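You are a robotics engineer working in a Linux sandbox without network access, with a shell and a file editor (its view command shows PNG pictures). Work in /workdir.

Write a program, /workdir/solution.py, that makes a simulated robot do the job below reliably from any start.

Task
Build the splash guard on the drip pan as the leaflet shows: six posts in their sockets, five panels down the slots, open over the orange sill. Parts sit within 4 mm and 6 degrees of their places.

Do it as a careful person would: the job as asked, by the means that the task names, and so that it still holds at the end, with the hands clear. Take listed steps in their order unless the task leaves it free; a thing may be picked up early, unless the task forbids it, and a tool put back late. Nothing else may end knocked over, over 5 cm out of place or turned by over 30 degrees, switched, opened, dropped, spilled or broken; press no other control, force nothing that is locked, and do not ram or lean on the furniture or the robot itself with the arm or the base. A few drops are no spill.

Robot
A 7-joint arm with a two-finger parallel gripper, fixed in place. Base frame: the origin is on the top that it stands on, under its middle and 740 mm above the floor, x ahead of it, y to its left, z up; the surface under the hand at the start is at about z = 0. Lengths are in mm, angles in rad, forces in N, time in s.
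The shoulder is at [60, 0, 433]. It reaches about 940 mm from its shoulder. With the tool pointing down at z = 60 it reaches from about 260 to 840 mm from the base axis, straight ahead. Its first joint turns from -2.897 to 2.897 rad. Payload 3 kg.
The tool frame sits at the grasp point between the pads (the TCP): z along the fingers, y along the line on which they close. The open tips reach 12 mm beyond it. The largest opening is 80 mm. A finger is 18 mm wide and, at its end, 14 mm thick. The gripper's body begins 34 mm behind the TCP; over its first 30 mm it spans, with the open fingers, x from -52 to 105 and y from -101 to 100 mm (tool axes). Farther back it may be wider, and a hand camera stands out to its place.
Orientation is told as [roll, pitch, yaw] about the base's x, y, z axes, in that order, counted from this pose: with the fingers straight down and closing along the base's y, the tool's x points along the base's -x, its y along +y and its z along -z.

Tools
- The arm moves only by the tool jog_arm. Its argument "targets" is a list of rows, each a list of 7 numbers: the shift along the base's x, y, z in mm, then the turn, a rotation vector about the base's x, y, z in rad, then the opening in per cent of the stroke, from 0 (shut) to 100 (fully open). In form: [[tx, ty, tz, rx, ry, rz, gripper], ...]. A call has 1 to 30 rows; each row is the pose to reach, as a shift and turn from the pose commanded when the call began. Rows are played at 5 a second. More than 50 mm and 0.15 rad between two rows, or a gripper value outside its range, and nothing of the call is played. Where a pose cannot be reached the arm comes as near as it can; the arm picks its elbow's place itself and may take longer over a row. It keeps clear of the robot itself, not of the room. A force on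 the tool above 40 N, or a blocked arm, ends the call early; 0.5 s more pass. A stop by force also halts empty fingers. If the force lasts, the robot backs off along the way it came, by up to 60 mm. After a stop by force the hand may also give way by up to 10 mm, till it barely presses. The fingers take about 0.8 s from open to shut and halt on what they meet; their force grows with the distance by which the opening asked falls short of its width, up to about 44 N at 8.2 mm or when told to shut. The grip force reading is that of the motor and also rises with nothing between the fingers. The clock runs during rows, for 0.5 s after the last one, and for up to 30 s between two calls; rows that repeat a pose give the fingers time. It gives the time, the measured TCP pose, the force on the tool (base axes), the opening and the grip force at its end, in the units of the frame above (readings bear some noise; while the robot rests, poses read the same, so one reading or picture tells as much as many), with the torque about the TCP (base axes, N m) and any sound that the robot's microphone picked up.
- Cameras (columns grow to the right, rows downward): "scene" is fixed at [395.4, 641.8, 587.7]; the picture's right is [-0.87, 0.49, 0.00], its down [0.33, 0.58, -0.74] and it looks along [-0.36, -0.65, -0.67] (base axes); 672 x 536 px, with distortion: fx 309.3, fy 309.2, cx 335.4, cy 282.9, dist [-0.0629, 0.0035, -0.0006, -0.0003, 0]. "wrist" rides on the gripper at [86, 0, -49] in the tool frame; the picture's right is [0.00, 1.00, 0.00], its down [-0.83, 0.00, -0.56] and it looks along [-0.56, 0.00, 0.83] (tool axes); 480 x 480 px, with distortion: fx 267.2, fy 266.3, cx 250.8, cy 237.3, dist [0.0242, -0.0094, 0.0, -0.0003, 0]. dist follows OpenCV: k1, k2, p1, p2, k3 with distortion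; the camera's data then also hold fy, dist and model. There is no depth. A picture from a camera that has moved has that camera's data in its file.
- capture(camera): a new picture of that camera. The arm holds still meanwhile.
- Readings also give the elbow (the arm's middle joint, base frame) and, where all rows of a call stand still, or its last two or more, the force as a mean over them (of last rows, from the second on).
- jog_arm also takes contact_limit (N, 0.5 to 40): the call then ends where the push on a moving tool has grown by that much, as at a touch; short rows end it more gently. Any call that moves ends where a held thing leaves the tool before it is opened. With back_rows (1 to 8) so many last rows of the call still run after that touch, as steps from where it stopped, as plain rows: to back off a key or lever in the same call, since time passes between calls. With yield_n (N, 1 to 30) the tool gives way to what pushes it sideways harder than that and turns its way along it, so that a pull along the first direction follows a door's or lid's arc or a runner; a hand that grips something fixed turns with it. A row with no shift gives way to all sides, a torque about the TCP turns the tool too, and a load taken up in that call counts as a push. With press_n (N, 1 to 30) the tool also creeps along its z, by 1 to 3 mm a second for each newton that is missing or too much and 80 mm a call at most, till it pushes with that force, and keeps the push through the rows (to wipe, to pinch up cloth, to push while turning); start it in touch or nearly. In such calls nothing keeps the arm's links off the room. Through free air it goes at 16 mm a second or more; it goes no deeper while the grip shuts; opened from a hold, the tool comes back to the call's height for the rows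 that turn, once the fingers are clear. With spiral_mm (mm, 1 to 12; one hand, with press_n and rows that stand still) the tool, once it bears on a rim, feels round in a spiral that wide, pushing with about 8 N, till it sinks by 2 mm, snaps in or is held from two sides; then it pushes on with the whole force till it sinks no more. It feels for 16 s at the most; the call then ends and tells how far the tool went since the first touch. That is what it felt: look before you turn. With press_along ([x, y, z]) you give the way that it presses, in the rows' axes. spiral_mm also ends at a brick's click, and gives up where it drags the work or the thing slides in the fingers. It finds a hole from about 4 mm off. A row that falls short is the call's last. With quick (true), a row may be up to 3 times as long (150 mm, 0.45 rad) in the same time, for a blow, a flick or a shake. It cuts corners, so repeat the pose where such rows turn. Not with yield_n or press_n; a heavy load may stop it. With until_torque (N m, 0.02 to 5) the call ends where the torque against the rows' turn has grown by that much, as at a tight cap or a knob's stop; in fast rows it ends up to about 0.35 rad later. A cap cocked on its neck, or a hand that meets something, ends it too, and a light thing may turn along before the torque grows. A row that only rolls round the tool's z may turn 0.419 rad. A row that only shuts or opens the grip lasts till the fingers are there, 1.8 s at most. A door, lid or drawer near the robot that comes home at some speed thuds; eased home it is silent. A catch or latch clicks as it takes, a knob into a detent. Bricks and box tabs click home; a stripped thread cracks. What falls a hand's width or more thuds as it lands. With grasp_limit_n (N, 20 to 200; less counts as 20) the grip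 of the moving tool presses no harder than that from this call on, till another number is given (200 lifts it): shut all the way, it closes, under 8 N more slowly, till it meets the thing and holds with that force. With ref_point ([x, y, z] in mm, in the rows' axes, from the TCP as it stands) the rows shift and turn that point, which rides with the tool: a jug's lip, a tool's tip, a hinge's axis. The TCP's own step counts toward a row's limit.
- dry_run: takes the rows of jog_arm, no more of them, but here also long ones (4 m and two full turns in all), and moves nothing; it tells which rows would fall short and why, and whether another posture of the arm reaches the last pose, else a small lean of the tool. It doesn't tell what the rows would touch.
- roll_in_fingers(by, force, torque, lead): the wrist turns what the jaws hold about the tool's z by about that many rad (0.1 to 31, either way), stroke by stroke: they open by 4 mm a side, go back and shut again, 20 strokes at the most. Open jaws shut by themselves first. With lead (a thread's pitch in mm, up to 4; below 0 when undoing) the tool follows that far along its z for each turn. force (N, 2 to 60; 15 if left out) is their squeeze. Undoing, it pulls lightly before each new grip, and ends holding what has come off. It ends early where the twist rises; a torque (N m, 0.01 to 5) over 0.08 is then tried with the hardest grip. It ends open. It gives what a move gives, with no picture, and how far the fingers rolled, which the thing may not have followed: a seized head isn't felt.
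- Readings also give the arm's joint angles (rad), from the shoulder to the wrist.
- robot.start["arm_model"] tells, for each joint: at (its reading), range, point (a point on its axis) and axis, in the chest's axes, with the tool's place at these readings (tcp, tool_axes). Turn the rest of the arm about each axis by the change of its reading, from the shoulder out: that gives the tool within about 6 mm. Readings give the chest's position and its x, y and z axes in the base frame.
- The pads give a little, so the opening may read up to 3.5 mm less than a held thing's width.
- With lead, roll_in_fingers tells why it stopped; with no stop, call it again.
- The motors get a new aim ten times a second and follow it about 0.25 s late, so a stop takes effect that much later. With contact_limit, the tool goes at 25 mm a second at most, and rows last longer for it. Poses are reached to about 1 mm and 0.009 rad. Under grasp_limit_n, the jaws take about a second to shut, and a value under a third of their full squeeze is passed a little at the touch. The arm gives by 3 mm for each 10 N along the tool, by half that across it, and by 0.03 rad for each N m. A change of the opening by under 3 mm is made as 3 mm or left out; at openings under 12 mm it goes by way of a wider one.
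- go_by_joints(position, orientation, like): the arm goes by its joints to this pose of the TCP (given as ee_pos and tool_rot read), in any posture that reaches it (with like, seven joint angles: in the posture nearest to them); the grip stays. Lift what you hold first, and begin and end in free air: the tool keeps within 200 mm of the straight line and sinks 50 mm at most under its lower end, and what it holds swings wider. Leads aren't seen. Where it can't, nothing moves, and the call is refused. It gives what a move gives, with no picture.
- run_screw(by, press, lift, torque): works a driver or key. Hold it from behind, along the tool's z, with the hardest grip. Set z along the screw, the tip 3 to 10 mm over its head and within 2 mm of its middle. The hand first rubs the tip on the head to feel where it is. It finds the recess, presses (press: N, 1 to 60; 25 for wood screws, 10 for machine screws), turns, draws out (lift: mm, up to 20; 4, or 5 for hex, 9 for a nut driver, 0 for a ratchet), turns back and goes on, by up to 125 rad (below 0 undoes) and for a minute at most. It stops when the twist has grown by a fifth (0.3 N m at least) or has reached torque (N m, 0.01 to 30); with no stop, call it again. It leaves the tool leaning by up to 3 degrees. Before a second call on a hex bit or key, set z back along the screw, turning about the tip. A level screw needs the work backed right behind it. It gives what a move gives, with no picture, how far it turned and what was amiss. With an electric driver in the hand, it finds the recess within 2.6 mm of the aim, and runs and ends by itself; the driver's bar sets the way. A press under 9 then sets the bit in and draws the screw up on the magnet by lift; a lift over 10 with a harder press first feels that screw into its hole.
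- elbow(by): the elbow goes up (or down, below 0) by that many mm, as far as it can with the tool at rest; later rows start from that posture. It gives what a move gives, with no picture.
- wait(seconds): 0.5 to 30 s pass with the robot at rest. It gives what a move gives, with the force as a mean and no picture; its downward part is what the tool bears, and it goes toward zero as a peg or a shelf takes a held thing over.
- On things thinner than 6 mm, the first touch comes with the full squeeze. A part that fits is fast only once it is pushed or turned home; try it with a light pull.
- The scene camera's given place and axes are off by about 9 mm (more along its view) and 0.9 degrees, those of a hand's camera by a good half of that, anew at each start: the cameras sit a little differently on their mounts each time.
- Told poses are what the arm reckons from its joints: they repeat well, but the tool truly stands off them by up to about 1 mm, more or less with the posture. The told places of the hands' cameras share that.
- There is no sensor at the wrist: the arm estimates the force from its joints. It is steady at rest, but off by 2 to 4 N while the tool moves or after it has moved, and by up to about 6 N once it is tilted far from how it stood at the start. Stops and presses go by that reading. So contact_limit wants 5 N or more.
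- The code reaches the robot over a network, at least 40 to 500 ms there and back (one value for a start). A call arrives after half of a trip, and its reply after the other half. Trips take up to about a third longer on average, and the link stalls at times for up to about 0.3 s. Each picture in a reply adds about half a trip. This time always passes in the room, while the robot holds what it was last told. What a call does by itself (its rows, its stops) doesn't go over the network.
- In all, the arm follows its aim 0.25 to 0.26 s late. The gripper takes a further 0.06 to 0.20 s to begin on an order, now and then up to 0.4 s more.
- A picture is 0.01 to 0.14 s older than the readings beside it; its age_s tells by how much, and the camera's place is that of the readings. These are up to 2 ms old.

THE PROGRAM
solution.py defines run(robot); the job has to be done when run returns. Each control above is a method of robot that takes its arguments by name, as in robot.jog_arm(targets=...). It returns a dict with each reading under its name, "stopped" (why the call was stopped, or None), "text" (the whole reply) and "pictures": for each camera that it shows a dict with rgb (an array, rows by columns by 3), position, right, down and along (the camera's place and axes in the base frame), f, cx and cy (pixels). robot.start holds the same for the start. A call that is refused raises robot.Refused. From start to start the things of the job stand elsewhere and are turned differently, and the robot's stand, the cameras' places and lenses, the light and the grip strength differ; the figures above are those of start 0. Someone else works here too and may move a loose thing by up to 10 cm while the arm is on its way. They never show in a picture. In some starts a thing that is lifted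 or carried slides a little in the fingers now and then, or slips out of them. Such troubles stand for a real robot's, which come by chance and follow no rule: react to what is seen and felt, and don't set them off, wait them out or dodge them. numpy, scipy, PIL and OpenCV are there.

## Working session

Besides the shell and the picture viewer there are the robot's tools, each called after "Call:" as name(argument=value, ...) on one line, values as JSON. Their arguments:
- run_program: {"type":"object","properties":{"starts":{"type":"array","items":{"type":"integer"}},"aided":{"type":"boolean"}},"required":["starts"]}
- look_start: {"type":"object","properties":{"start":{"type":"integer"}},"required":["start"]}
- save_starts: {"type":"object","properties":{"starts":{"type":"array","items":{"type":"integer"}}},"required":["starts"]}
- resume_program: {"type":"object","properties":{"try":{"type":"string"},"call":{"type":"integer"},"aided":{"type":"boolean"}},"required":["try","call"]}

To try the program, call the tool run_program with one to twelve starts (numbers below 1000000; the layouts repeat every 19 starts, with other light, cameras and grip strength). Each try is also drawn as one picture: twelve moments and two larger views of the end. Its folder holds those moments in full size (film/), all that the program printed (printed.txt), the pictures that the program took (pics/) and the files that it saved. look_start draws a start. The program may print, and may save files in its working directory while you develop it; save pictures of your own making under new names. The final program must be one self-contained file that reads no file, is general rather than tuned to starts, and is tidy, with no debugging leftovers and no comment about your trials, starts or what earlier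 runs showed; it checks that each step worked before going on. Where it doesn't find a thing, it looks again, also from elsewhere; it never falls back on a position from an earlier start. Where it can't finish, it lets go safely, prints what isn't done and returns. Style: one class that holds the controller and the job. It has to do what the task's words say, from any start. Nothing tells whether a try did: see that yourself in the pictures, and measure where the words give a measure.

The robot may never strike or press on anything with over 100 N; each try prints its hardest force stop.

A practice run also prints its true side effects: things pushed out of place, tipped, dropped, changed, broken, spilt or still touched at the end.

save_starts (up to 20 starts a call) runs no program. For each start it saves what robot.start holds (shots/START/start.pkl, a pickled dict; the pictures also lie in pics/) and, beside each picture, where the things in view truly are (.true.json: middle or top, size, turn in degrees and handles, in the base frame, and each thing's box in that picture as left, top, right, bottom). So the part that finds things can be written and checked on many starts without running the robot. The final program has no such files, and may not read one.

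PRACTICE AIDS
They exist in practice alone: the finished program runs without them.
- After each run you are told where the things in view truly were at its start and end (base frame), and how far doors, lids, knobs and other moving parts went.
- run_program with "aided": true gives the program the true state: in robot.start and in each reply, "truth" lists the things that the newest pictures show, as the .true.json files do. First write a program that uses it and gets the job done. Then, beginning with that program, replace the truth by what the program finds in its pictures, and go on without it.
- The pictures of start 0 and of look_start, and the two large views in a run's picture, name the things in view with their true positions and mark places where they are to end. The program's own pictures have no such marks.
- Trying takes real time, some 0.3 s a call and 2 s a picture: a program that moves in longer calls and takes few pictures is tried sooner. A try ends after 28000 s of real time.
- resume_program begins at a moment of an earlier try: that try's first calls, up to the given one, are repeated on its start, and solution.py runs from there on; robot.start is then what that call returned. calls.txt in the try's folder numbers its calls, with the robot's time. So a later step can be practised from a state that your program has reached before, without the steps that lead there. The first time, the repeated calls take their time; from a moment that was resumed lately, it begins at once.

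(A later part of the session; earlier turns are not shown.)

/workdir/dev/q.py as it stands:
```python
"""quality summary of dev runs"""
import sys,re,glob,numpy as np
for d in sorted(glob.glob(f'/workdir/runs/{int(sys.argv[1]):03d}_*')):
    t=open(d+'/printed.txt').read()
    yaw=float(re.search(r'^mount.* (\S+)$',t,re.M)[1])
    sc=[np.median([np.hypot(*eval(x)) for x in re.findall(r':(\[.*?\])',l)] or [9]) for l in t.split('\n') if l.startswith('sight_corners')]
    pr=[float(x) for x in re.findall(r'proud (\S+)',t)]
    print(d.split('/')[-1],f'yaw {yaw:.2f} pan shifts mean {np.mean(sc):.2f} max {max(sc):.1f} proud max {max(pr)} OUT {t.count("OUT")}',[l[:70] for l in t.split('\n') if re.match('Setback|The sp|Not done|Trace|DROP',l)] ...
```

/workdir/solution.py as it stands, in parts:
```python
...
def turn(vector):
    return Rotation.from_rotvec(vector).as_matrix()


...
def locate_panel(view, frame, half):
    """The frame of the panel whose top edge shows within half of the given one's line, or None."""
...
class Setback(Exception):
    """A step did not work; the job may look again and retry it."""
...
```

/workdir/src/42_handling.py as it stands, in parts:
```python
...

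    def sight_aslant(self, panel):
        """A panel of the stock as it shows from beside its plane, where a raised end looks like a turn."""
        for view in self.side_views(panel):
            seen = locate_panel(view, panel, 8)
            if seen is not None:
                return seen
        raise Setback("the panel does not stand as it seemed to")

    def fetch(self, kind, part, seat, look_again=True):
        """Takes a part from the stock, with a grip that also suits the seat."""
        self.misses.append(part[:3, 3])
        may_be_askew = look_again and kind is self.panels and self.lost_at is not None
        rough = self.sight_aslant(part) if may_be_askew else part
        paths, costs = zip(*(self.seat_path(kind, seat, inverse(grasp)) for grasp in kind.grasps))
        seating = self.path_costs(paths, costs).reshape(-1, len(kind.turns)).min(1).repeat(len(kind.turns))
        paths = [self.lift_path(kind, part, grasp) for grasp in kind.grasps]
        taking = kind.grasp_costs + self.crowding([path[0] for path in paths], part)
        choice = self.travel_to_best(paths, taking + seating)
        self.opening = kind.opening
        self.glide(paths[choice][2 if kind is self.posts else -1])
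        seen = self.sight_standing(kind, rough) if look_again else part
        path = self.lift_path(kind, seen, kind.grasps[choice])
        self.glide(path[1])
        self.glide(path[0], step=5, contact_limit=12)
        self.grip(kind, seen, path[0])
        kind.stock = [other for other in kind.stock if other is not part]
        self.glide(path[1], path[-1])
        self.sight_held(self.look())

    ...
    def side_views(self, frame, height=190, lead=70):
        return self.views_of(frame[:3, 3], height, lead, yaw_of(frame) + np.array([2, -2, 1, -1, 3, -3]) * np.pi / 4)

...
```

Call:
run_program(starts=[154,166,172,176], aided=true)

```text
start 154: the program ran to its end; ended at 535 s after 300 calls; force stops 0; side effects: none; picture: runs/096_start154/film.png
truly, at the start (base frame, mm): hexagonal drip pan middle [361.0, -56.0, 27.0], turned -59.0 degrees; slotted corner post middle [614.0, 239.0, 60.0], turned -135.0 degrees; slotted corner post middle [568.0, 193.0, 60.0], turned -110.0 degrees; slotted corner post middle [522.0, 147.0, 60.0], turned -85.0 degrees; slotted corner post middle [677.0, 175.0, 60.0], turned -60.0 degrees; slotted corner post middle [631.0, 129.0, 60.0], turned -35.0 degrees; slotted corner post middle [585.0, 83.0, 60.0], turned -10.0 degrees; guard panel middle [105.0, -199.0, 48.0], turned -135.0 degrees; guard panel middle [139.0, -233.0, 48.0], turned -135.0 degrees; guard panel middle [172.0, -267.0, 48.0], turned -135.0 degrees; guard panel middle [206.0, -301.0, 48.0], turned -135.0 degrees; guard panel middle [240.0, -335.0, 48.0], turned -135.0 degrees; rumpled yellow t-shirt middle [735.0, 372.0, 36.0], its own corners (two of the hem, then the upper outer ends) [[792.0, 428.0, 2.0], [748.0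, 369.0, 2.0], [637.0, 404.0, 1.0], [833.0, 352.0, 1.0]], the middle of its top edge [668.0, 323.0, 5.0], 19% lying open
truly, at the end (base frame, mm): hexagonal drip pan middle [361.0, -56.0, 27.0], turned -59.0 degrees; slotted corner post middle [226.0, -59.0, 66.0], turned 62.0 degrees; slotted corner post middle [296.0, -174.0, 66.0], turned -118.0 degrees; slotted corner post middle [431.0, -171.0, 66.0], turned -179.0 degrees; slotted corner post middle [291.0, 59.0, 66.0], turned -119.0 degrees; slotted corner post middle [426.0, 62.0, 66.0], turned -59.0 degrees; slotted corner post middle [496.0, -53.0, 66.0], turned 1.0 degrees; guard panel middle [461.0, 5.0, 72.0], turned -59.0 degrees; guard panel middle [359.0, 61.0, 72.0], turned 1.0 degrees; guard panel middle [258.0, 0.0, 72.0], turned 62.0 degrees; guard panel middle [363.0, -173.0, 72.0], turned -179.0 degrees; guard panel middle [463.0, -112.0, 72.0], turned -119.0 degrees; splash guard kit board middle [387.0, -58.0, 14.0], turned -135.0 degrees; splash guard leaflet middle [577.0, -247.0, 133.0], turned -135.0 degrees

start 166: the program ran to its end; ended at 583 s after 323 calls; force stops 0; side effects: none; picture: runs/096_start166/film.png
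truly, at the start (base frame, mm): hexagonal drip pan middle [384.0, 73.0, 27.0], turned -54.0 degrees; slotted corner post middle [685.0, 310.0, 60.0], turned -135.0 degrees; slotted corner post middle [639.0, 264.0, 60.0], turned -110.0 degrees; slotted corner post middle [593.0, 218.0, 60.0], turned -85.0 degrees; slotted corner post middle [748.0, 246.0, 60.0], turned -60.0 degrees; slotted corner post middle [702.0, 200.0, 60.0], turned -35.0 degrees; slotted corner post middle [656.0, 154.0, 60.0], turned -10.0 degrees; guard panel middle [175.0, -129.0, 48.0], turned -135.0 degrees; guard panel middle [209.0, -163.0, 48.0], turned -135.0 degrees; guard panel middle [243.0, -197.0, 48.0], turned -135.0 degrees; guard panel middle [277.0, -231.0, 48.0], turned -135.0 degrees; guard panel middle [311.0, -265.0, 48.0], turned -135.0 degrees; splash guard leaflet middle [647.0, -177.0, 133.0], turned -135.0 degrees; splash guard kit board middle [458.0, 13.0, 14.0], turned -135.0 degrees
truly, at the end (base frame, mm): hexagonal drip pan middle [384.0, 73.0, 27.0], turned -55.0 degrees; slotted corner post middle [250.0, 60.0, 66.0], turned 65.0 degrees; slotted corner post middle [328.0, -49.0, 66.0], turned 125.0 degrees; slotted corner post middle [462.0, -37.0, 66.0], turned -175.0 degrees; slotted corner post middle [306.0, 183.0, 66.0], turned -114.0 degrees; slotted corner post middle [440.0, 196.0, 66.0], turned -55.0 degrees; slotted corner post middle [518.0, 86.0, 66.0], turned 5.0 degrees; guard panel middle [374.0, 190.0, 72.0], turned 5.0 degrees; guard panel middle [479.0, 141.0, 72.0], turned -55.0 degrees; guard panel middle [277.0, 122.0, 72.0], turned 66.0 degrees; guard panel middle [394.0, -43.0, 72.0], turned 5.0 degrees; guard panel middle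 [490.0, 24.0, 72.0], turned -115.0 degrees; splash guard kit board middle [458.0, 13.0, 14.0], turned -135.0 degrees

start 172: the program ran to its end; ended at 489 s after 260 calls; force stops 0; side effects: none; picture: runs/096_start172/film.png
truly, at the start (base frame, mm): hexagonal drip pan middle [335.0, -214.0, 27.0], turned -20.0 degrees; slotted corner post middle [703.0, -265.0, 60.0], turned 180.0 degrees; slotted corner post middle [638.0, -265.0, 60.0], turned -155.0 degrees; slotted corner post middle [573.0, -265.0, 60.0], turned -130.0 degrees; slotted corner post middle [703.0, -355.0, 60.0], turned -105.0 degrees; slotted corner post middle [638.0, -355.0, 60.0], turned -80.0 degrees; slotted corner post middle [573.0, -355.0, 60.0], turned -55.0 degrees; guard panel middle [33.0, -215.0, 48.0], turned 180.0 degrees; guard panel middle [33.0, -263.0, 48.0], turned 180.0 degrees; guard panel middle [33.0, -311.0, 48.0], turned 180.0 degrees; guard panel middle [33.0, -359.0, 48.0], turned 180.0 degrees; guard panel middle [33.0, -407.0, 48.0], turned 180.0 degrees; splash guard leaflet middle [333.0, -583.0, 133.0], turned 180.0 degrees; splash guard kit board middle [333.0, -315.0, 14.0], turned 180.0 degrees
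truly, at the end (base frame, mm): hexagonal drip pan middle [335.0, -214.0, 27.0], turned -20.0 degrees; slotted corner post middle [439.0, -127.0, 66.0], turned 160.0 degrees; slotted corner post middle [463.0, -260.0, 66.0], turned -140.0 degrees; slotted corner post middle [359.0, -347.0, 66.0], turned 160.0 degrees; slotted corner post middle [312.0, -81.0, 66.0], turned 100.0 degrees; slotted corner post middle [208.0, -168.0, 66.0], turned 160.0 degrees; slotted corner post middle [232.0, -301.0, 66.0], turned -140.0 degrees; guard panel middle [375.0, -104.0, 72.0], turned -20.0 degrees; guard panel middle [451.0, -193.0, 72.0], turned -80.0 degrees; guard panel middle [260.0, -124.0, 72.0], turned -140.0 degrees; guard panel middle [221.0, -234.0, 72.0], turned 100.0 degrees; guard panel middle [411.0, -304.0, 72.0], turned -140.0 degrees; splash guard kit board middle [333.0, -315.0, 14.0], turned 180.0 degrees; splash guard leaflet middle [333.0, -583.0, 133.0], turned 180.0 degrees

start 176: the program ran to its end; ended at 411 s after 250 calls; force stops 0; side effects: none; picture: runs/096_start176/film.png
truly, at the start (base frame, mm): hexagonal drip pan middle [335.0, -185.0, 27.0], turned 97.0 degrees; slotted corner post middle [703.0, -265.0, 60.0], turned 180.0 degrees; slotted corner post middle [638.0, -265.0, 60.0], turned -155.0 degrees; slotted corner post middle [573.0, -265.0, 60.0], turned -130.0 degrees; slotted corner post middle [703.0, -355.0, 60.0], turned -105.0 degrees; slotted corner post middle [638.0, -355.0, 60.0], turned -80.0 degrees; slotted corner post middle [573.0, -355.0, 60.0], turned -55.0 degrees; guard panel middle [33.0, -215.0, 48.0], turned 180.0 degrees; guard panel middle [33.0, -263.0, 48.0], turned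 180.0 degrees; guard panel middle [33.0, -311.0, 48.0], turned 180.0 degrees; guard panel middle [33.0, -359.0, 48.0], turned 180.0 degrees; guard panel middle [33.0, -407.0, 48.0], turned 180.0 degrees
truly, at the end (base frame, mm): hexagonal drip pan middle [335.0, -187.0, 27.0], turned 97.0 degrees; slotted corner post middle [443.0, -106.0, 66.0], turned 157.0 degrees; slotted corner post middle [460.0, -239.0, 66.0], turned -142.0 degrees; slotted corner post middle [352.0, -321.0, 66.0], turned 157.0 degrees; slotted corner post middle [318.0, -53.0, 66.0], turned 97.0 degrees; slotted corner post middle [210.0, -134.0, 66.0], turned 38.0 degrees; slotted corner post middle [227.0, -268.0, 66.0], turned 97.0 degrees; guard panel middle [381.0, -80.0, 72.0], turned -23.0 degrees; guard panel middle [264.0, -94.0, 72.0], turned 37.0 degrees; guard panel middle [219.0, -202.0, 72.0], turned 97.0 degrees; guard panel middle [406.0, -280.0, 72.0], turned -143.0 degrees; guard panel middle [290.0, -295.0, 72.0], turned 157.0 degrees; splash guard kit board middle [333.0, -315.0, 14.0], turned 180.0 degrees
```

```bash
cd /workdir && cat src/*.py > solution.py; python3 dev/q.py 96; for d in runs/096_*; do echo $d $(grep -E "^ASIDE" $d/printed.txt | sed 's/ASIDE//' | tr '\n' ' '); done
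```

```text
096_start154 yaw -118.65 pan shifts mean 0.45 max 0.9 proud max 28.0 OUT 0 ['Setback: the elbow would touch the shelf.', 'The splash guard is built.']
096_start166 yaw -114.12 pan shifts mean 0.92 max 1.4 proud max 27.5 OUT 0 ['Setback: the panel does not stand as it seemed to.', 'Setback: the panel does not stand as it seemed to.', 'The splash guard is built.']
096_start172 yaw -79.80 pan shifts mean 0.47 max 0.9 proud max 0.9 OUT 0 ['The splash guard is built.']
096_start176 yaw 37.23 pan shifts mean 1.13 max 2.2 proud max 1.4 OUT 0 ['The splash guard is built.']
runs/096_start154 asl 0.002 sta 0.004 asl 0.002 sta 0.001 asl 0.0 sta 0.0 asl 0.001 sta 0.001 asl 0.001 sta 0.001 asl 0.002 sta 0.001
runs/096_start166 asl 0.0 sta 0.0 asl 0.001 sta 0.003 asl 0.0 sta 0.003 asl 0.004 sta 0.002
runs/096_start172 asl 0.002 sta 0.002 asl 0.002 sta 0.002 asl 0.0 sta 0.0 asl 0.0 sta 0.002 asl 0.0 sta 0.001
runs/096_start176 asl 0.001 sta 0.003 asl 0.001 sta 0.001 asl 0.002 sta 0.002 asl 0.001 sta 0.003 asl 0.003 sta 0.001
```

```bash
cd /workdir && for s in 154 166; do echo == $s; grep -B9 -A1 -m1 "^Setback" runs/096_start$s/printed.txt | cut -c1-150; done; grep -E "^(search_fallen|survey_rack)" runs/096_start166/printed.txt | cut -c1-150; grep -l "elbow would" runs/0[6-9]*/printed.txt
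```

```text
== 154
ASIDE asl 0.001
  #226 go_ t=400.1 p=[132.7, -340.9, 237.5] F=[2.0, 2.1, 0.9] w=0.0 q=[0.45, 0.19, -2.07, 2.82, -1.75, -0.18, -1.69] dq=0.04 
  #227 go_ t=402.5 p=[-8.8, -359.2, 239.4] F=[2.1, 0.5, -2.1] w=0.0 q=[0.7, 0.2, -2.5, 2.94, -0.68, 0.11, -2.45] dq=0.03 
  #228 go_ t=404.7 p=[71.9, -343.1, 253.6] F=[1.4, 0.8, -0.2] w=0.0 q=[0.8, 0.44, -2.08, 2.93, 0.28, 0.43, -2.58] dq=0.01 
  #229 go_ t=406.9 p=[191.4, -269.6, 207.1] F=[2.6, 3.9, -0.5] w=0.0 q=[0.89, 0.66, -1.66, 2.93, 1.23, 0.71, -2.71] dq=0.03 
  #230 dry_run every row is in reach
  #231 jog t=408.9 p=[191.3, -269.8, 207.2] F=[2.4, 3.9, -0.6] w=25.9 q=[0.89, 0.66, -1.66, 2.93, 1.22, 0.71, -2.71] 
  #232 capture {'camera': 'wrist'}
ASIDE sta 0.001
Setback: the elbow would touch the shelf.
  #233 jog t=410.8 p=[191.3, -269.8, 215.2] F=[1.5, 2.9, -1.0] w=32.0 q=[0.93, 0.69, -1.72, 2.93, 1.2, 0.74, -2.69] 
== 166
fit_held@241 top [-0.0, -0.0, -0.0] low [-0.1, 0.1, -0.0] share 0.63 tilt -0 x -0
sight_corners@241 1:[0.5, -1.0] 2:[0.9, -1.1] 3:[0.7, -0.8]
  #242 jog t=430.6 p=[479.0, 140.3, 194.8] F=[-1.9, -0.7, 2.2] w=3.0 q=[0.82, 0.2, -0.45, 2.58, 0.22, 0.39, 1.12] 
  #243 jog t=436.5 p=[479.6, 140.9, 102.4] F=[-0.3, -1.1, 2.6] w=3.0 q=[0.62, 0.49, -0.2, 2.5, 0.49, 0.19, 0.92] stopped in row 24: the force on the t
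insert@243 proud 0.0
  #244 jog t=437.9 p=[479.6, 140.9, 102.3] F=[-0.3, -1.1, 2.3] w=21.8 q=[0.62, 0.49, -0.2, 2.5, 0.49, 0.19, 0.92] 
  #245 jog t=440.1 p=[511.5, 163.7, 209.3] F=[-0.2, 0.4, 2.9] w=21.8 q=[0.81, 0.24, -0.44, 2.46, 0.23, 0.47, 1.12] 
  #246 capture {'camera': 'wrist'}
install@246 == panel 2
Setback: the panel does not stand as it seemed to.
  #247 jog t=442.2 p=[511.1, 163.8, 214.9] F=[0.2, -1.2, 1.2] w=30.0 q=[0.82, 0.22, -0.44, 2.46, 0.22, 0.48, 1.14] 
survey_rack@137 [[300.5, 89.9], [300.5, 41.9], [300.5, -6.1], [300.5, -53.9], [301.2, -101.9]]
survey_rack@251 [[301.2, -102.0]]
survey_rack@256 [[301.2, -102.2]]
search_fallen@264 n=3 ([174.3, -128.5, 56.2], [-82.8, 1.4, 46.6]) mark 0.68 truth []
search_fallen@282 n=3 ([173.4, -128.7, 55.3], [-85.7, -1.1, 43.0]) mark 0.68 truth []
runs/069_start1024/printed.txt
runs/082_start1047/printed.txt
runs/094_start154/printed.txt
runs/094_start166/printed.txt
runs/096_start154/printed.txt
```

```bash
cd /workdir && python3 - <<'E'
f='src/42_handling.py'; t=open(f).read()
i=t.index("    def sight_aslant("); j=t.index("    def fetch(")
t=t[:i]+'''    def sight_aslant(self, panel):
        """A panel of the stock as it shows from aside, if the arm gets there: a raised end then looks like a turn."""
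        seen = panel
        for view in self.side_views(panel):
            seen = locate_panel(view, panel, 8)
            if seen is not None:
                break
        if seen is None:
            raise Setback("the panel does not stand as it seemed to")
        return seen

'''+t[j:]
open(f,'w').write(t)
E
python3 dev/wrap.py; cat src/*.py > solution.py; python3 -c "import solution"; python3 -m pyflakes solution.py 2>/dev/null; grep -c -E "truth|pickle|DROPS" solution.py; cp solution.py final_v6.py; rm -rf src_v6; cp -r src src_v6
```

```text
0
```

Call:
run_program(starts=[1066,1067,1068,1069,1070,1071,1072,1073,1074,1075,1076,1077])

```text
start 1066: the program ran to its end; ended at 704 s after 403 calls; force stops 0; side effects: none; picture: runs/097_start1066/film.png
truly, at the start (base frame, mm): hexagonal drip pan middle [361.0, -56.0, 27.0], turned -59.0 degrees; slotted corner post middle [614.0, 239.0, 60.0], turned -135.0 degrees; slotted corner post middle [568.0, 193.0, 60.0], turned -110.0 degrees; slotted corner post middle [522.0, 147.0, 60.0], turned -85.0 degrees; slotted corner post middle [677.0, 175.0, 60.0], turned -60.0 degrees; slotted corner post middle [631.0, 129.0, 60.0], turned -35.0 degrees; slotted corner post middle [585.0, 83.0, 60.0], turned -10.0 degrees; guard panel middle [105.0, -199.0, 48.0], turned -135.0 degrees; guard panel middle [139.0, -233.0, 48.0], turned -135.0 degrees; guard panel middle [172.0, -267.0, 48.0], turned -135.0 degrees; guard panel middle [206.0, -301.0, 48.0], turned -135.0 degrees; guard panel middle [240.0, -335.0, 48.0], turned -135.0 degrees; splash guard leaflet middle [577.0, -247.0, 133.0], turned -135.0 degrees; splash guard kit board middle [387.0, -58.0, 14.0], turned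 -135.0 degrees
truly, at the end (base frame, mm): hexagonal drip pan middle [362.0, -56.0, 27.0], turned -59.0 degrees; slotted corner post middle [292.0, 60.0, 66.0], turned 121.0 degrees; slotted corner post middle [297.0, -174.0, 66.0], turned -119.0 degrees; slotted corner post middle [432.0, -171.0, 66.0], turned -179.0 degrees; slotted corner post middle [227.0, -59.0, 66.0], turned -179.0 degrees; slotted corner post middle [427.0, 63.0, 66.0], turned -59.0 degrees; slotted corner post middle [497.0, -53.0, 66.0], turned 1.0 degrees; guard panel middle [462.0, 6.0, 72.0], turned -59.0 degrees; guard panel middle [359.0, 61.0, 72.0], turned 1.0 degrees; guard panel middle [259.0, 1.0, 72.0], turned 62.0 degrees; guard panel middle [364.0, -172.0, 72.0], turned -179.0 degrees; guard panel middle [465.0, -112.0, 72.0], turned -119.0 degrees; splash guard kit board middle [387.0, -58.0, 14.0], turned -135.0 degrees; splash guard leaflet middle [577.0, -247.0, 133.0], turned -135.0 degrees
Setback: stopped in row 4: the held thing left the tool; the commanded pose is now the measured one.
Setback: the held thing left the tool; the commanded pose is now the measured one.
Setback: the elbow would touch the shelf.
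The splash guard is built.

start 1067: the program ran to its end; ended at 382 s after 237 calls; force stops 0; side effects: none; picture: runs/097_start1067/film.png
truly, at the start (base frame, mm): hexagonal drip pan middle [450.0, -283.0, 27.0], turned -111.0 degrees; slotted corner post middle [803.0, -265.0, 60.0], turned 180.0 degrees; slotted corner post middle [738.0, -265.0, 60.0], turned -155.0 degrees; slotted corner post middle [673.0, -265.0, 60.0], turned -130.0 degrees; slotted corner post middle [803.0, -355.0, 60.0], turned -105.0 degrees; slotted corner post middle [738.0, -355.0, 60.0], turned -80.0 degrees; slotted corner post middle [673.0, -355.0, 60.0], turned -55.0 degrees; guard panel middle [133.0, -215.0, 48.0], turned 180.0 degrees; guard panel middle [133.0, -263.0, 48.0], turned 180.0 degrees; guard panel middle [133.0, -311.0, 48.0], turned 180.0 degrees; guard panel middle [133.0, -359.0, 48.0], turned 180.0 degrees; guard panel middle [133.0, -407.0, 48.0], turned 180.0 degrees; splash guard leaflet middle [433.0, -583.0, 133.0], turned 180.0 degrees; splash guard kit board middle [433.0, -315.0, 14.0], turned 180.0 degrees
truly, at the end (base frame, mm): hexagonal drip pan middle [451.0, -282.0, 27.0], turned -111.0 degrees; slotted corner post middle [365.0, -178.0, 66.0], turned 9.0 degrees; slotted corner post middle [318.0, -304.0, 66.0], turned -171.0 degrees; slotted corner post middle [403.0, -409.0, 66.0], turned 129.0 degrees; slotted corner post middle [499.0, -156.0, 66.0], turned -171.0 degrees; slotted corner post middle [584.0, -260.0, 66.0], turned -111.0 degrees; slotted corner post middle [536.0, -387.0, 66.0], turned -51.0 degrees; guard panel middle [542.0, -208.0, 72.0], turned -51.0 degrees; guard panel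 middle [432.0, -167.0, 72.0], turned -170.0 degrees; guard panel middle [560.0, -324.0, 72.0], turned -111.0 degrees; guard panel middle [361.0, -357.0, 72.0], turned -51.0 degrees; guard panel middle [469.0, -398.0, 72.0], turned -171.0 degrees; splash guard kit board middle [433.0, -315.0, 14.0], turned 180.0 degrees; splash guard leaflet middle [433.0, -583.0, 133.0], turned 180.0 degrees
The splash guard is built.

start 1068: the program ran to its end; ended at 434 s after 264 calls; force stops 0; side effects: none; picture: runs/097_start1068/film.png
truly, at the start (base frame, mm): hexagonal drip pan middle [405.0, -215.0, 27.0], turned -7.0 degrees; slotted corner post middle [803.0, -265.0, 60.0], turned 180.0 degrees; slotted corner post middle [738.0, -265.0, 60.0], turned -155.0 degrees; slotted corner post middle [673.0, -265.0, 60.0], turned -130.0 degrees; slotted corner post middle [803.0, -355.0, 60.0], turned -105.0 degrees; slotted corner post middle [738.0, -355.0, 60.0], turned -80.0 degrees; slotted corner post middle [673.0, -355.0, 60.0], turned -55.0 degrees; guard panel middle [133.0, -215.0, 48.0], turned 180.0 degrees; guard panel middle [133.0, -263.0, 48.0], turned 180.0 degrees; guard panel middle [133.0, -311.0, 48.0], turned 180.0 degrees; guard panel middle [133.0, -359.0, 48.0], turned 180.0 degrees; guard panel middle [133.0, -407.0, 48.0], turned 180.0 degrees; splash guard leaflet middle [433.0, -583.0, 133.0], turned 180.0 degrees; splash guard kit board middle [433.0, -315.0, 14.0], turned 180.0 degrees
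truly, at the end (base frame, mm): hexagonal drip pan middle [405.0, -215.0, 27.0], turned -7.0 degrees; slotted corner post middle [486.0, -107.0, 66.0], turned 54.0 degrees; slotted corner post middle [539.0, -231.0, 66.0], turned -126.0 degrees; slotted corner post middle [459.0, -340.0, 66.0], turned 173.0 degrees; slotted corner post middle [352.0, -92.0, 66.0], turned 113.0 degrees; slotted corner post middle [271.0, -199.0, 66.0], turned 53.0 degrees; slotted corner post middle [324.0, -323.0, 66.0], turned -127.0 degrees; guard panel middle [419.0, -100.0, 72.0], turned 173.0 degrees; guard panel middle [513.0, -169.0, 72.0], turned -67.0 degrees; guard panel middle [311.0, -146.0, 72.0], turned -127.0 degrees; guard panel middle [297.0, -261.0, 72.0], turned 113.0 degrees; guard panel middle [499.0, -286.0, 72.0], turned -127.0 degrees; splash guard kit board middle [433.0, -315.0, 14.0], turned 180.0 degrees; splash guard leaflet middle [433.0, -583.0, 133.0], turned 180.0 degrees
Setback: stopped in row 4: the held thing left the tool; the commanded pose is now the measured one.
The splash guard is built.

start 1069: the program ran to its end; ended at 420 s after 260 calls; force stops 0; side effects: none; picture: runs/097_start1069/film.png
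truly, at the start (base frame, mm): hexagonal drip pan middle [335.0, -185.0, 27.0], turned 97.0 degrees; slotted corner post middle [703.0, -265.0, 60.0], turned 180.0 degrees; slotted corner post middle [638.0, -265.0, 60.0], turned -155.0 degrees; slotted corner post middle [573.0, -265.0, 60.0], turned -130.0 degrees; slotted corner post middle [703.0, -355.0, 60.0], turned -105.0 degrees; slotted corner post middle [638.0, -355.0, 60.0], turned -80.0 degrees; slotted corner post middle [573.0, -355.0, 60.0], turned -55.0 degrees; guard panel middle [33.0, -215.0, 48.0], turned 180.0 degrees; guard panel middle [33.0, -263.0, 48.0], turned 180.0 degrees; guard panel middle [33.0, -311.0, 48.0], turned 180.0 degrees; guard panel middle [33.0, -359.0, 48.0], turned 180.0 degrees; guard panel middle [33.0, -407.0, 48.0], turned 180.0 degrees; splash guard kit board middle [333.0, -315.0, 14.0], turned 180.0 degrees; splash guard leaflet middle [333.0, -583.0, 133.0], turned 180.0 degrees
truly, at the end (base frame, mm): hexagonal drip pan middle [335.0, -186.0, 27.0], turned 97.0 degrees; slotted corner post middle [443.0, -105.0, 66.0], turned 157.0 degrees; slotted corner post middle [460.0, -238.0, 66.0], turned -143.0 degrees; slotted corner post middle [352.0, -320.0, 66.0], turned 157.0 degrees; slotted corner post middle [318.0, -52.0, 66.0], turned 97.0 degrees; slotted corner post middle [210.0, -133.0, 66.0], turned 37.0 degrees; slotted corner post middle [227.0, -267.0, 66.0], turned 98.0 degrees; guard panel middle [380.0, -78.0, 72.0], turned -23.0 degrees; guard panel middle [264.0, -93.0, 72.0], turned 37.0 degrees; guard panel middle [218.0, -200.0, 72.0], turned 97.0 degrees; guard panel middle [406.0, -279.0, 72.0], turned -143.0 degrees; guard panel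 middle [290.0, -294.0, 72.0], turned 157.0 degrees; splash guard kit board middle [333.0, -315.0, 14.0], turned 180.0 degrees
Setback: stopped in row 4: the held thing left the tool; the commanded pose is now the measured one.
The splash guard is built.

start 1070: the program ran to its end; ended at 533 s after 340 calls; force stops 0; side effects: none; picture: runs/097_start1070/film.png
truly, at the start (base frame, mm): hexagonal drip pan middle [444.0, 59.0, 27.0], turned 46.0 degrees; slotted corner post middle [720.0, 345.0, 60.0], turned -135.0 degrees; slotted corner post middle [674.0, 299.0, 60.0], turned -110.0 degrees; slotted corner post middle [628.0, 253.0, 60.0], turned -85.0 degrees; slotted corner post middle [783.0, 281.0, 60.0], turned -60.0 degrees; slotted corner post middle [738.0, 235.0, 60.0], turned -35.0 degrees; slotted corner post middle [692.0, 189.0, 60.0], turned -10.0 degrees; guard panel middle [245.0, -127.0, 48.0], turned -135.0 degrees; guard panel middle [279.0, -161.0, 48.0], turned -135.0 degrees; guard panel middle [312.0, -195.0, 48.0], turned -135.0 degrees; guard panel middle [346.0, -229.0, 48.0], turned -135.0 degrees; splash guard kit board middle [494.0, 48.0, 14.0], turned -135.0 degrees
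truly, at the end (base frame, mm): hexagonal drip pan middle [444.0, 60.0, 27.0], turned 46.0 degrees; slotted corner post middle [313.0, 92.0, 66.0], turned 46.0 degrees; slotted corner post middle [351.0, -38.0, 66.0], turned 106.0 degrees; slotted corner post middle [482.0, -70.0, 66.0], turned 166.0 degrees; slotted corner post middle [407.0, 190.0, 66.0], turned -14.0 degrees; slotted corner post middle [538.0, 157.0, 66.0], turned -74.0 degrees; slotted corner post middle [576.0, 27.0, 66.0], turned -14.0 degrees; guard panel middle [360.0, 140.0, 72.0], turned -134.0 degrees; guard panel middle [474.0, 173.0, 72.0], turned -14.0 degrees; guard panel middle [333.0, 26.0, 72.0], turned -74.0 degrees; guard panel middle [557.0, 92.0, 72.0], turned -74.0 degrees; guard panel middle [417.0, -54.0, 72.0], turned 166.0 degrees; splash guard kit board middle [494.0, 48.0, 14.0], turned -135.0 degrees; splash guard leaflet middle [683.0, -141.0, 133.0], turned -135.0 degrees
Setback: stopped in row 4: the held thing left the tool; the commanded pose is now the measured one.
Setback: stopped in row 4: the held thing left the tool; the commanded pose is now the measured one.
The splash guard is built.

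start 1071: the program ran to its end; ended at 429 s after 241 calls; force stops 0; side effects: none; picture: runs/097_start1071/film.png
truly, at the start (base frame, mm): hexagonal drip pan middle [401.0, -185.0, 27.0], turned -2.0 degrees; slotted corner post middle [803.0, -265.0, 60.0], turned 180.0 degrees; slotted corner post middle [738.0, -265.0, 60.0], turned -155.0 degrees; slotted corner post middle [673.0, -265.0, 60.0], turned -130.0 degrees; slotted corner post middle [803.0, -355.0, 60.0], turned -105.0 degrees; slotted corner post middle [738.0, -355.0, 60.0], turned -80.0 degrees; slotted corner post middle [673.0, -355.0, 60.0], turned -55.0 degrees; guard panel middle [133.0, -215.0, 48.0], turned 180.0 degrees; guard panel middle [133.0, -263.0, 48.0], turned 180.0 degrees; guard panel middle [133.0, -311.0, 48.0], turned 180.0 degrees; guard panel middle [133.0, -359.0, 48.0], turned 180.0 degrees; guard panel middle [133.0, -407.0, 48.0], turned 180.0 degrees; splash guard kit board middle [433.0, -315.0, 14.0], turned 180.0 degrees; splash guard leaflet middle [433.0, -583.0, 133.0], turned 180.0 degrees
truly, at the end (base frame, mm): hexagonal drip pan middle [402.0, -186.0, 27.0], turned -2.0 degrees; slotted corner post middle [473.0, -72.0, 66.0], turned 58.0 degrees; slotted corner post middle [537.0, -191.0, 66.0], turned -122.0 degrees; slotted corner post middle [466.0, -305.0, 66.0], turned 178.0 degrees; slotted corner post middle [338.0, -67.0, 66.0], turned 119.0 degrees; slotted corner post middle [267.0, -181.0, 66.0], turned 178.0 degrees; slotted corner post middle [331.0, -300.0, 66.0], turned -122.0 degrees; guard panel middle [407.0, -69.0, 72.0], turned 178.0 degrees; guard panel middle [506.0, -132.0, 72.0], turned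 -62.0 degrees; guard panel middle [302.0, -125.0, 72.0], turned -122.0 degrees; guard panel middle [299.0, -241.0, 72.0], turned 118.0 degrees; guard panel middle [502.0, -248.0, 72.0], turned -122.0 degrees; splash guard kit board middle [433.0, -315.0, 14.0], turned 180.0 degrees; splash guard leaflet middle [433.0, -583.0, 133.0], turned 180.0 degrees
The splash guard is built.

start 1072: the program ran to its end; ended at 529 s after 304 calls; force stops 0; side effects: none; picture: runs/097_start1072/film.png
truly, at the start (base frame, mm): hexagonal drip pan middle [476.0, 152.0, 27.0], turned -64.0 degrees; slotted corner post middle [755.0, 380.0, 60.0], turned -135.0 degrees; slotted corner post middle [709.0, 335.0, 60.0], turned -110.0 degrees; slotted corner post middle [663.0, 289.0, 60.0], turned -85.0 degrees; slotted corner post middle [819.0, 317.0, 60.0], turned -60.0 degrees; slotted corner post middle [773.0, 271.0, 60.0], turned -35.0 degrees; slotted corner post middle [727.0, 225.0, 60.0], turned -10.0 degrees; guard panel middle [246.0, -58.0, 48.0], turned -135.0 degrees; guard panel middle [280.0, -92.0, 48.0], turned -135.0 degrees; guard panel middle [314.0, -126.0, 48.0], turned -135.0 degrees; guard panel middle [348.0, -160.0, 48.0], turned -135.0 degrees; guard panel middle [382.0, -194.0, 48.0], turned -135.0 degrees; splash guard leaflet middle [718.0, -106.0, 133.0], turned -135.0 degrees; splash guard kit board middle [529.0, 83.0, 14.0], turned -135.0 degrees
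truly, at the end (base frame, mm): hexagonal drip pan middle [477.0, 152.0, 27.0], turned -64.0 degrees; slotted corner post middle [342.0, 162.0, 66.0], turned 56.0 degrees; slotted corner post middle [401.0, 40.0, 66.0], turned 116.0 degrees; slotted corner post middle [536.0, 31.0, 66.0], turned 175.0 degrees; slotted corner post middle [418.0, 274.0, 66.0], turned -124.0 degrees; slotted corner post middle [553.0, 264.0, 66.0], turned -64.0 degrees; slotted corner post middle [612.0, 143.0, 66.0], turned -4.0 degrees; guard panel middle [380.0, 218.0, 72.0], turned 56.0 degrees; guard panel middle [486.0, 269.0, 72.0], turned -4.0 degrees; guard panel middle [583.0, 203.0, 72.0], turned -64.0 degrees; guard panel middle [469.0, 35.0, 72.0], turned -4.0 degrees; guard panel middle [574.0, 87.0, 72.0], turned -124.0 degrees; splash guard kit board middle [529.0, 83.0, 14.0], turned -135.0 degrees; splash guard leaflet middle [718.0, -106.0, 133.0], turned -135.0 degrees
Setback: stopped in row 4: the held thing left the tool; the commanded pose is now the measured one.
The splash guard is built.

start 1073: the program ran to its end; ended at 419 s after 228 calls; force stops 0; side effects: none; picture: runs/097_start1073/film.png
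truly, at the start (base frame, mm): hexagonal drip pan middle [484.0, 162.0, 27.0], turned -154.0 degrees; slotted corner post middle [755.0, 380.0, 60.0], turned -135.0 degrees; slotted corner post middle [709.0, 334.0, 60.0], turned -110.0 degrees; slotted corner post middle [663.0, 288.0, 60.0], turned -85.0 degrees; slotted corner post middle [819.0, 317.0, 60.0], turned -60.0 degrees; slotted corner post middle [773.0, 271.0, 60.0], turned -35.0 degrees; slotted corner post middle [727.0, 225.0, 60.0], turned -10.0 degrees; guard panel middle [246.0, -58.0, 48.0], turned -135.0 degrees; guard panel middle [280.0, -92.0, 48.0], turned -135.0 degrees; guard panel middle [314.0, -126.0, 48.0], turned -135.0 degrees; guard panel middle [348.0, -160.0, 48.0], turned -135.0 degrees; guard panel middle [382.0, -194.0, 48.0], turned -135.0 degrees; splash guard leaflet middle [718.0, -106.0, 133.0], turned -135.0 degrees; splash guard kit board middle [529.0, 83.0, 14.0], turned -135.0 degrees
truly, at the end (base frame, mm): hexagonal drip pan middle [484.0, 162.0, 27.0], turned -154.0 degrees; slotted corner post middle [493.0, 296.0, 66.0], turned -154.0 degrees; slotted corner post middle [605.0, 221.0, 66.0], turned -94.0 degrees; slotted corner post middle [597.0, 87.0, 66.0], turned -154.0 degrees; slotted corner post middle [372.0, 237.0, 66.0], turned 146.0 degrees; slotted corner post middle [363.0, 102.0, 66.0], turned -154.0 degrees; slotted corner post middle [475.0, 27.0, 66.0], turned -94.0 degrees; guard panel middle [367.0, 169.0, 72.0], turned -94.0 degrees; guard panel middle [550.0, 259.0, 72.0], turned -34.0 degrees; guard panel middle [420.0, 63.0, 72.0], turned -34.0 degrees; guard panel middle [601.0, 153.0, 72.0], turned -94.0 degrees; guard panel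 middle [536.0, 56.0, 72.0], turned -154.0 degrees; splash guard kit board middle [529.0, 83.0, 14.0], turned -135.0 degrees; splash guard leaflet middle [718.0, -106.0, 133.0], turned -135.0 degrees
The splash guard is built.

start 1074: the program ran to its end; ended at 354 s after 242 calls; force stops 0; side effects: none; picture: runs/097_start1074/film.png
truly, at the start (base frame, mm): hexagonal drip pan middle [355.0, -239.0, 27.0], turned -95.0 degrees; slotted corner post middle [753.0, -265.0, 60.0], turned 180.0 degrees; slotted corner post middle [688.0, -265.0, 60.0], turned -155.0 degrees; slotted corner post middle [623.0, -265.0, 60.0], turned -130.0 degrees; slotted corner post middle [753.0, -355.0, 60.0], turned -105.0 degrees; slotted corner post middle [688.0, -355.0, 60.0], turned -80.0 degrees; slotted corner post middle [623.0, -355.0, 60.0], turned -55.0 degrees; guard panel middle [83.0, -215.0, 48.0], turned 180.0 degrees; guard panel middle [83.0, -263.0, 48.0], turned 180.0 degrees; guard panel middle [83.0, -311.0, 48.0], turned 180.0 degrees; guard panel middle [83.0, -359.0, 48.0], turned 180.0 degrees; guard panel middle [83.0, -407.0, 48.0], turned 180.0 degrees; splash guard leaflet middle [383.0, -583.0, 133.0], turned 180.0 degrees; splash guard kit board middle [383.0, -315.0, 14.0], turned 180.0 degrees
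truly, at the end (base frame, mm): hexagonal drip pan middle [356.0, -238.0, 27.0], turned -95.0 degrees; slotted corner post middle [245.0, -161.0, 66.0], turned 25.0 degrees; slotted corner post middle [233.0, -295.0, 66.0], turned 85.0 degrees; slotted corner post middle [344.0, -373.0, 66.0], turned 145.0 degrees; slotted corner post middle [368.0, -104.0, 66.0], turned 85.0 degrees; slotted corner post middle [479.0, -181.0, 66.0], turned -95.0 degrees; slotted corner post middle [466.0, -316.0, 66.0], turned -35.0 degrees; guard panel middle [424.0, -143.0, 72.0], turned -35.0 degrees; guard panel middle [473.0, -249.0, 72.0], turned -95.0 degrees; guard panel middle [307.0, -132.0, 72.0], turned 25.0 degrees; guard panel middle [289.0, -335.0, 72.0], turned 145.0 degrees; guard panel middle [406.0, -345.0, 72.0], turned -155.0 degrees; splash guard kit board middle [383.0, -315.0, 14.0], turned 180.0 degrees; splash guard leaflet middle [383.0, -583.0, 133.0], turned 180.0 degrees
The splash guard is built.

start 1075: the program ran to its end; ended at 351 s after 231 calls; force stops 0; side effects: none; picture: runs/097_start1075/film.png
truly, at the start (base frame, mm): hexagonal drip pan middle [529.0, 83.0, 27.0], turned -135.0 degrees; slotted corner post middle [755.0, 380.0, 60.0], turned -135.0 degrees; slotted corner post middle [709.0, 334.0, 60.0], turned -110.0 degrees; slotted corner post middle [663.0, 288.0, 60.0], turned -85.0 degrees; slotted corner post middle [819.0, 317.0, 60.0], turned -60.0 degrees; slotted corner post middle [773.0, 271.0, 60.0], turned -35.0 degrees; slotted corner post middle [727.0, 225.0, 60.0], turned -10.0 degrees; guard panel middle [246.0, -58.0, 48.0], turned -135.0 degrees; guard panel middle [280.0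, -92.0, 48.0], turned -135.0 degrees; guard panel middle [314.0, -126.0, 48.0], turned -135.0 degrees; guard panel middle [348.0, -160.0, 48.0], turned -135.0 degrees; guard panel middle [382.0, -194.0, 48.0], turned -135.0 degrees; splash guard kit board middle [529.0, 83.0, 14.0], turned -135.0 degrees
truly, at the end (base frame, mm): hexagonal drip pan middle [529.0, 83.0, 27.0], turned -135.0 degrees; slotted corner post middle [494.0, 213.0, 66.0], turned -135.0 degrees; slotted corner post middle [625.0, 178.0, 66.0], turned 165.0 degrees; slotted corner post middle [660.0, 48.0, 66.0], turned -135.0 degrees; slotted corner post middle [399.0, 118.0, 66.0], turned 165.0 degrees; slotted corner post middle [434.0, -13.0, 66.0], turned -135.0 degrees; slotted corner post middle [564.0, -48.0, 66.0], turned -75.0 degrees; guard panel middle [560.0, 195.0, 72.0], turned -15.0 degrees; guard panel middle [500.0, -31.0, 72.0], turned 165.0 degrees; guard panel middle [417.0, 52.0, 72.0], turned -75.0 degrees; guard panel middle [642.0, 113.0, 72.0], turned -75.0 degrees; guard panel middle [611.0, -1.0, 72.0], turned -135.0 degrees; splash guard kit board middle [529.0, 83.0, 14.0], turned -135.0 degrees; splash guard leaflet middle [718.0, -106.0, 133.0], turned -135.0 degrees
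The splash guard is built.

start 1076: the program ran to its end; ended at 364 s after 235 calls; force stops 0; side effects: none; picture: runs/097_start1076/film.png
truly, at the start (base frame, mm): hexagonal drip pan middle [494.0, 64.0, 27.0], turned 33.0 degrees; slotted corner post middle [755.0, 380.0, 60.0], turned -135.0 degrees; slotted corner post middle [709.0, 334.0, 60.0], turned -110.0 degrees; slotted corner post middle [663.0, 288.0, 60.0], turned -85.0 degrees; slotted corner post middle [819.0, 317.0, 60.0], turned -60.0 degrees; slotted corner post middle [773.0, 271.0, 60.0], turned -35.0 degrees; slotted corner post middle [727.0, 225.0, 60.0], turned -10.0 degrees; guard panel middle [246.0, -58.0, 48.0], turned -135.0 degrees; guard panel middle [280.0, -92.0, 48.0], turned -135.0 degrees; guard panel middle [314.0, -126.0, 48.0], turned -135.0 degrees; guard panel middle [348.0, -160.0, 48.0], turned -135.0 degrees; guard panel middle [382.0, -194.0, 48.0], turned -135.0 degrees; splash guard kit board middle [529.0, 83.0, 14.0], turned -135.0 degrees
truly, at the end (base frame, mm): hexagonal drip pan middle [495.0, 64.0, 27.0], turned 33.0 degrees; slotted corner post middle [488.0, 200.0, 66.0], turned -147.0 degrees; slotted corner post middle [608.0, 137.0, 66.0], turned 153.0 degrees; slotted corner post middle [615.0, 2.0, 66.0], turned -147.0 degrees; slotted corner post middle [374.0, 126.0, 66.0], turned 153.0 degrees; slotted corner post middle [381.0, -9.0, 66.0], turned -147.0 degrees; slotted corner post middle [501.0, -70.0, 66.0], turned -87.0 degrees; guard panel middle [431.0, 163.0, 72.0], turned -147.0 degrees; guard panel middle [549.0, 168.0, 72.0], turned -27.0 degrees; guard panel middle [378.0, 59.0, 72.0], turned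 -87.0 degrees; guard panel middle [440.0, -40.0, 72.0], turned 153.0 degrees; guard panel middle [611.0, 69.0, 72.0], turned -87.0 degrees; splash guard kit board middle [529.0, 83.0, 14.0], turned -135.0 degrees; splash guard leaflet middle [718.0, -106.0, 133.0], turned -135.0 degrees
The splash guard is built.

start 1077: the program ran to its end; ended at 403 s after 235 calls; force stops 0; side effects: none; picture: runs/097_start1077/film.png
truly, at the start (base frame, mm): hexagonal drip pan middle [497.0, 153.0, 27.0], turned 52.0 degrees; slotted corner post middle [755.0, 380.0, 60.0], turned -135.0 degrees; slotted corner post middle [709.0, 334.0, 60.0], turned -110.0 degrees; slotted corner post middle [663.0, 288.0, 60.0], turned -85.0 degrees; slotted corner post middle [819.0, 317.0, 60.0], turned -60.0 degrees; slotted corner post middle [773.0, 271.0, 60.0], turned -35.0 degrees; slotted corner post middle [727.0, 225.0, 60.0], turned -10.0 degrees; guard panel middle [246.0, -58.0, 48.0], turned -135.0 degrees; guard panel middle [280.0, -92.0, 48.0], turned -135.0 degrees; guard panel middle [314.0, -126.0, 48.0], turned -135.0 degrees; guard panel middle [348.0, -160.0, 48.0], turned -135.0 degrees; guard panel middle [382.0, -194.0, 48.0], turned -135.0 degrees
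truly, at the end (base frame, mm): hexagonal drip pan middle [498.0, 153.0, 27.0], turned 52.0 degrees; slotted corner post middle [364.0, 172.0, 66.0], turned 51.0 degrees; slotted corner post middle [414.0, 47.0, 66.0], turned -128.0 degrees; slotted corner post middle [548.0, 28.0, 66.0], turned 172.0 degrees; slotted corner post middle [447.0, 278.0, 66.0], turned -128.0 degrees; slotted corner post middle [581.0, 260.0, 66.0], turned -68.0 degrees; slotted corner post middle [631.0, 135.0, 66.0], turned -8.0 degrees; guard panel middle [405.0, 225.0, 72.0], turned -128.0 degrees; guard panel middle [515.0, 269.0, 72.0], turned -8.0 degrees; guard panel middle [389.0, 110.0, 72.0], turned -68.0 degrees; guard panel middle [606.0, 197.0, 72.0], turned -68.0 degrees; guard panel middle [482.0, 38.0, 72.0], turned -8.0 degrees; splash guard kit board middle [529.0, 83.0, 14.0], turned -135.0 degrees; splash guard leaflet middle [718.0, -106.0, 133.0], turned -135.0 degrees
The splash guard is built.
```

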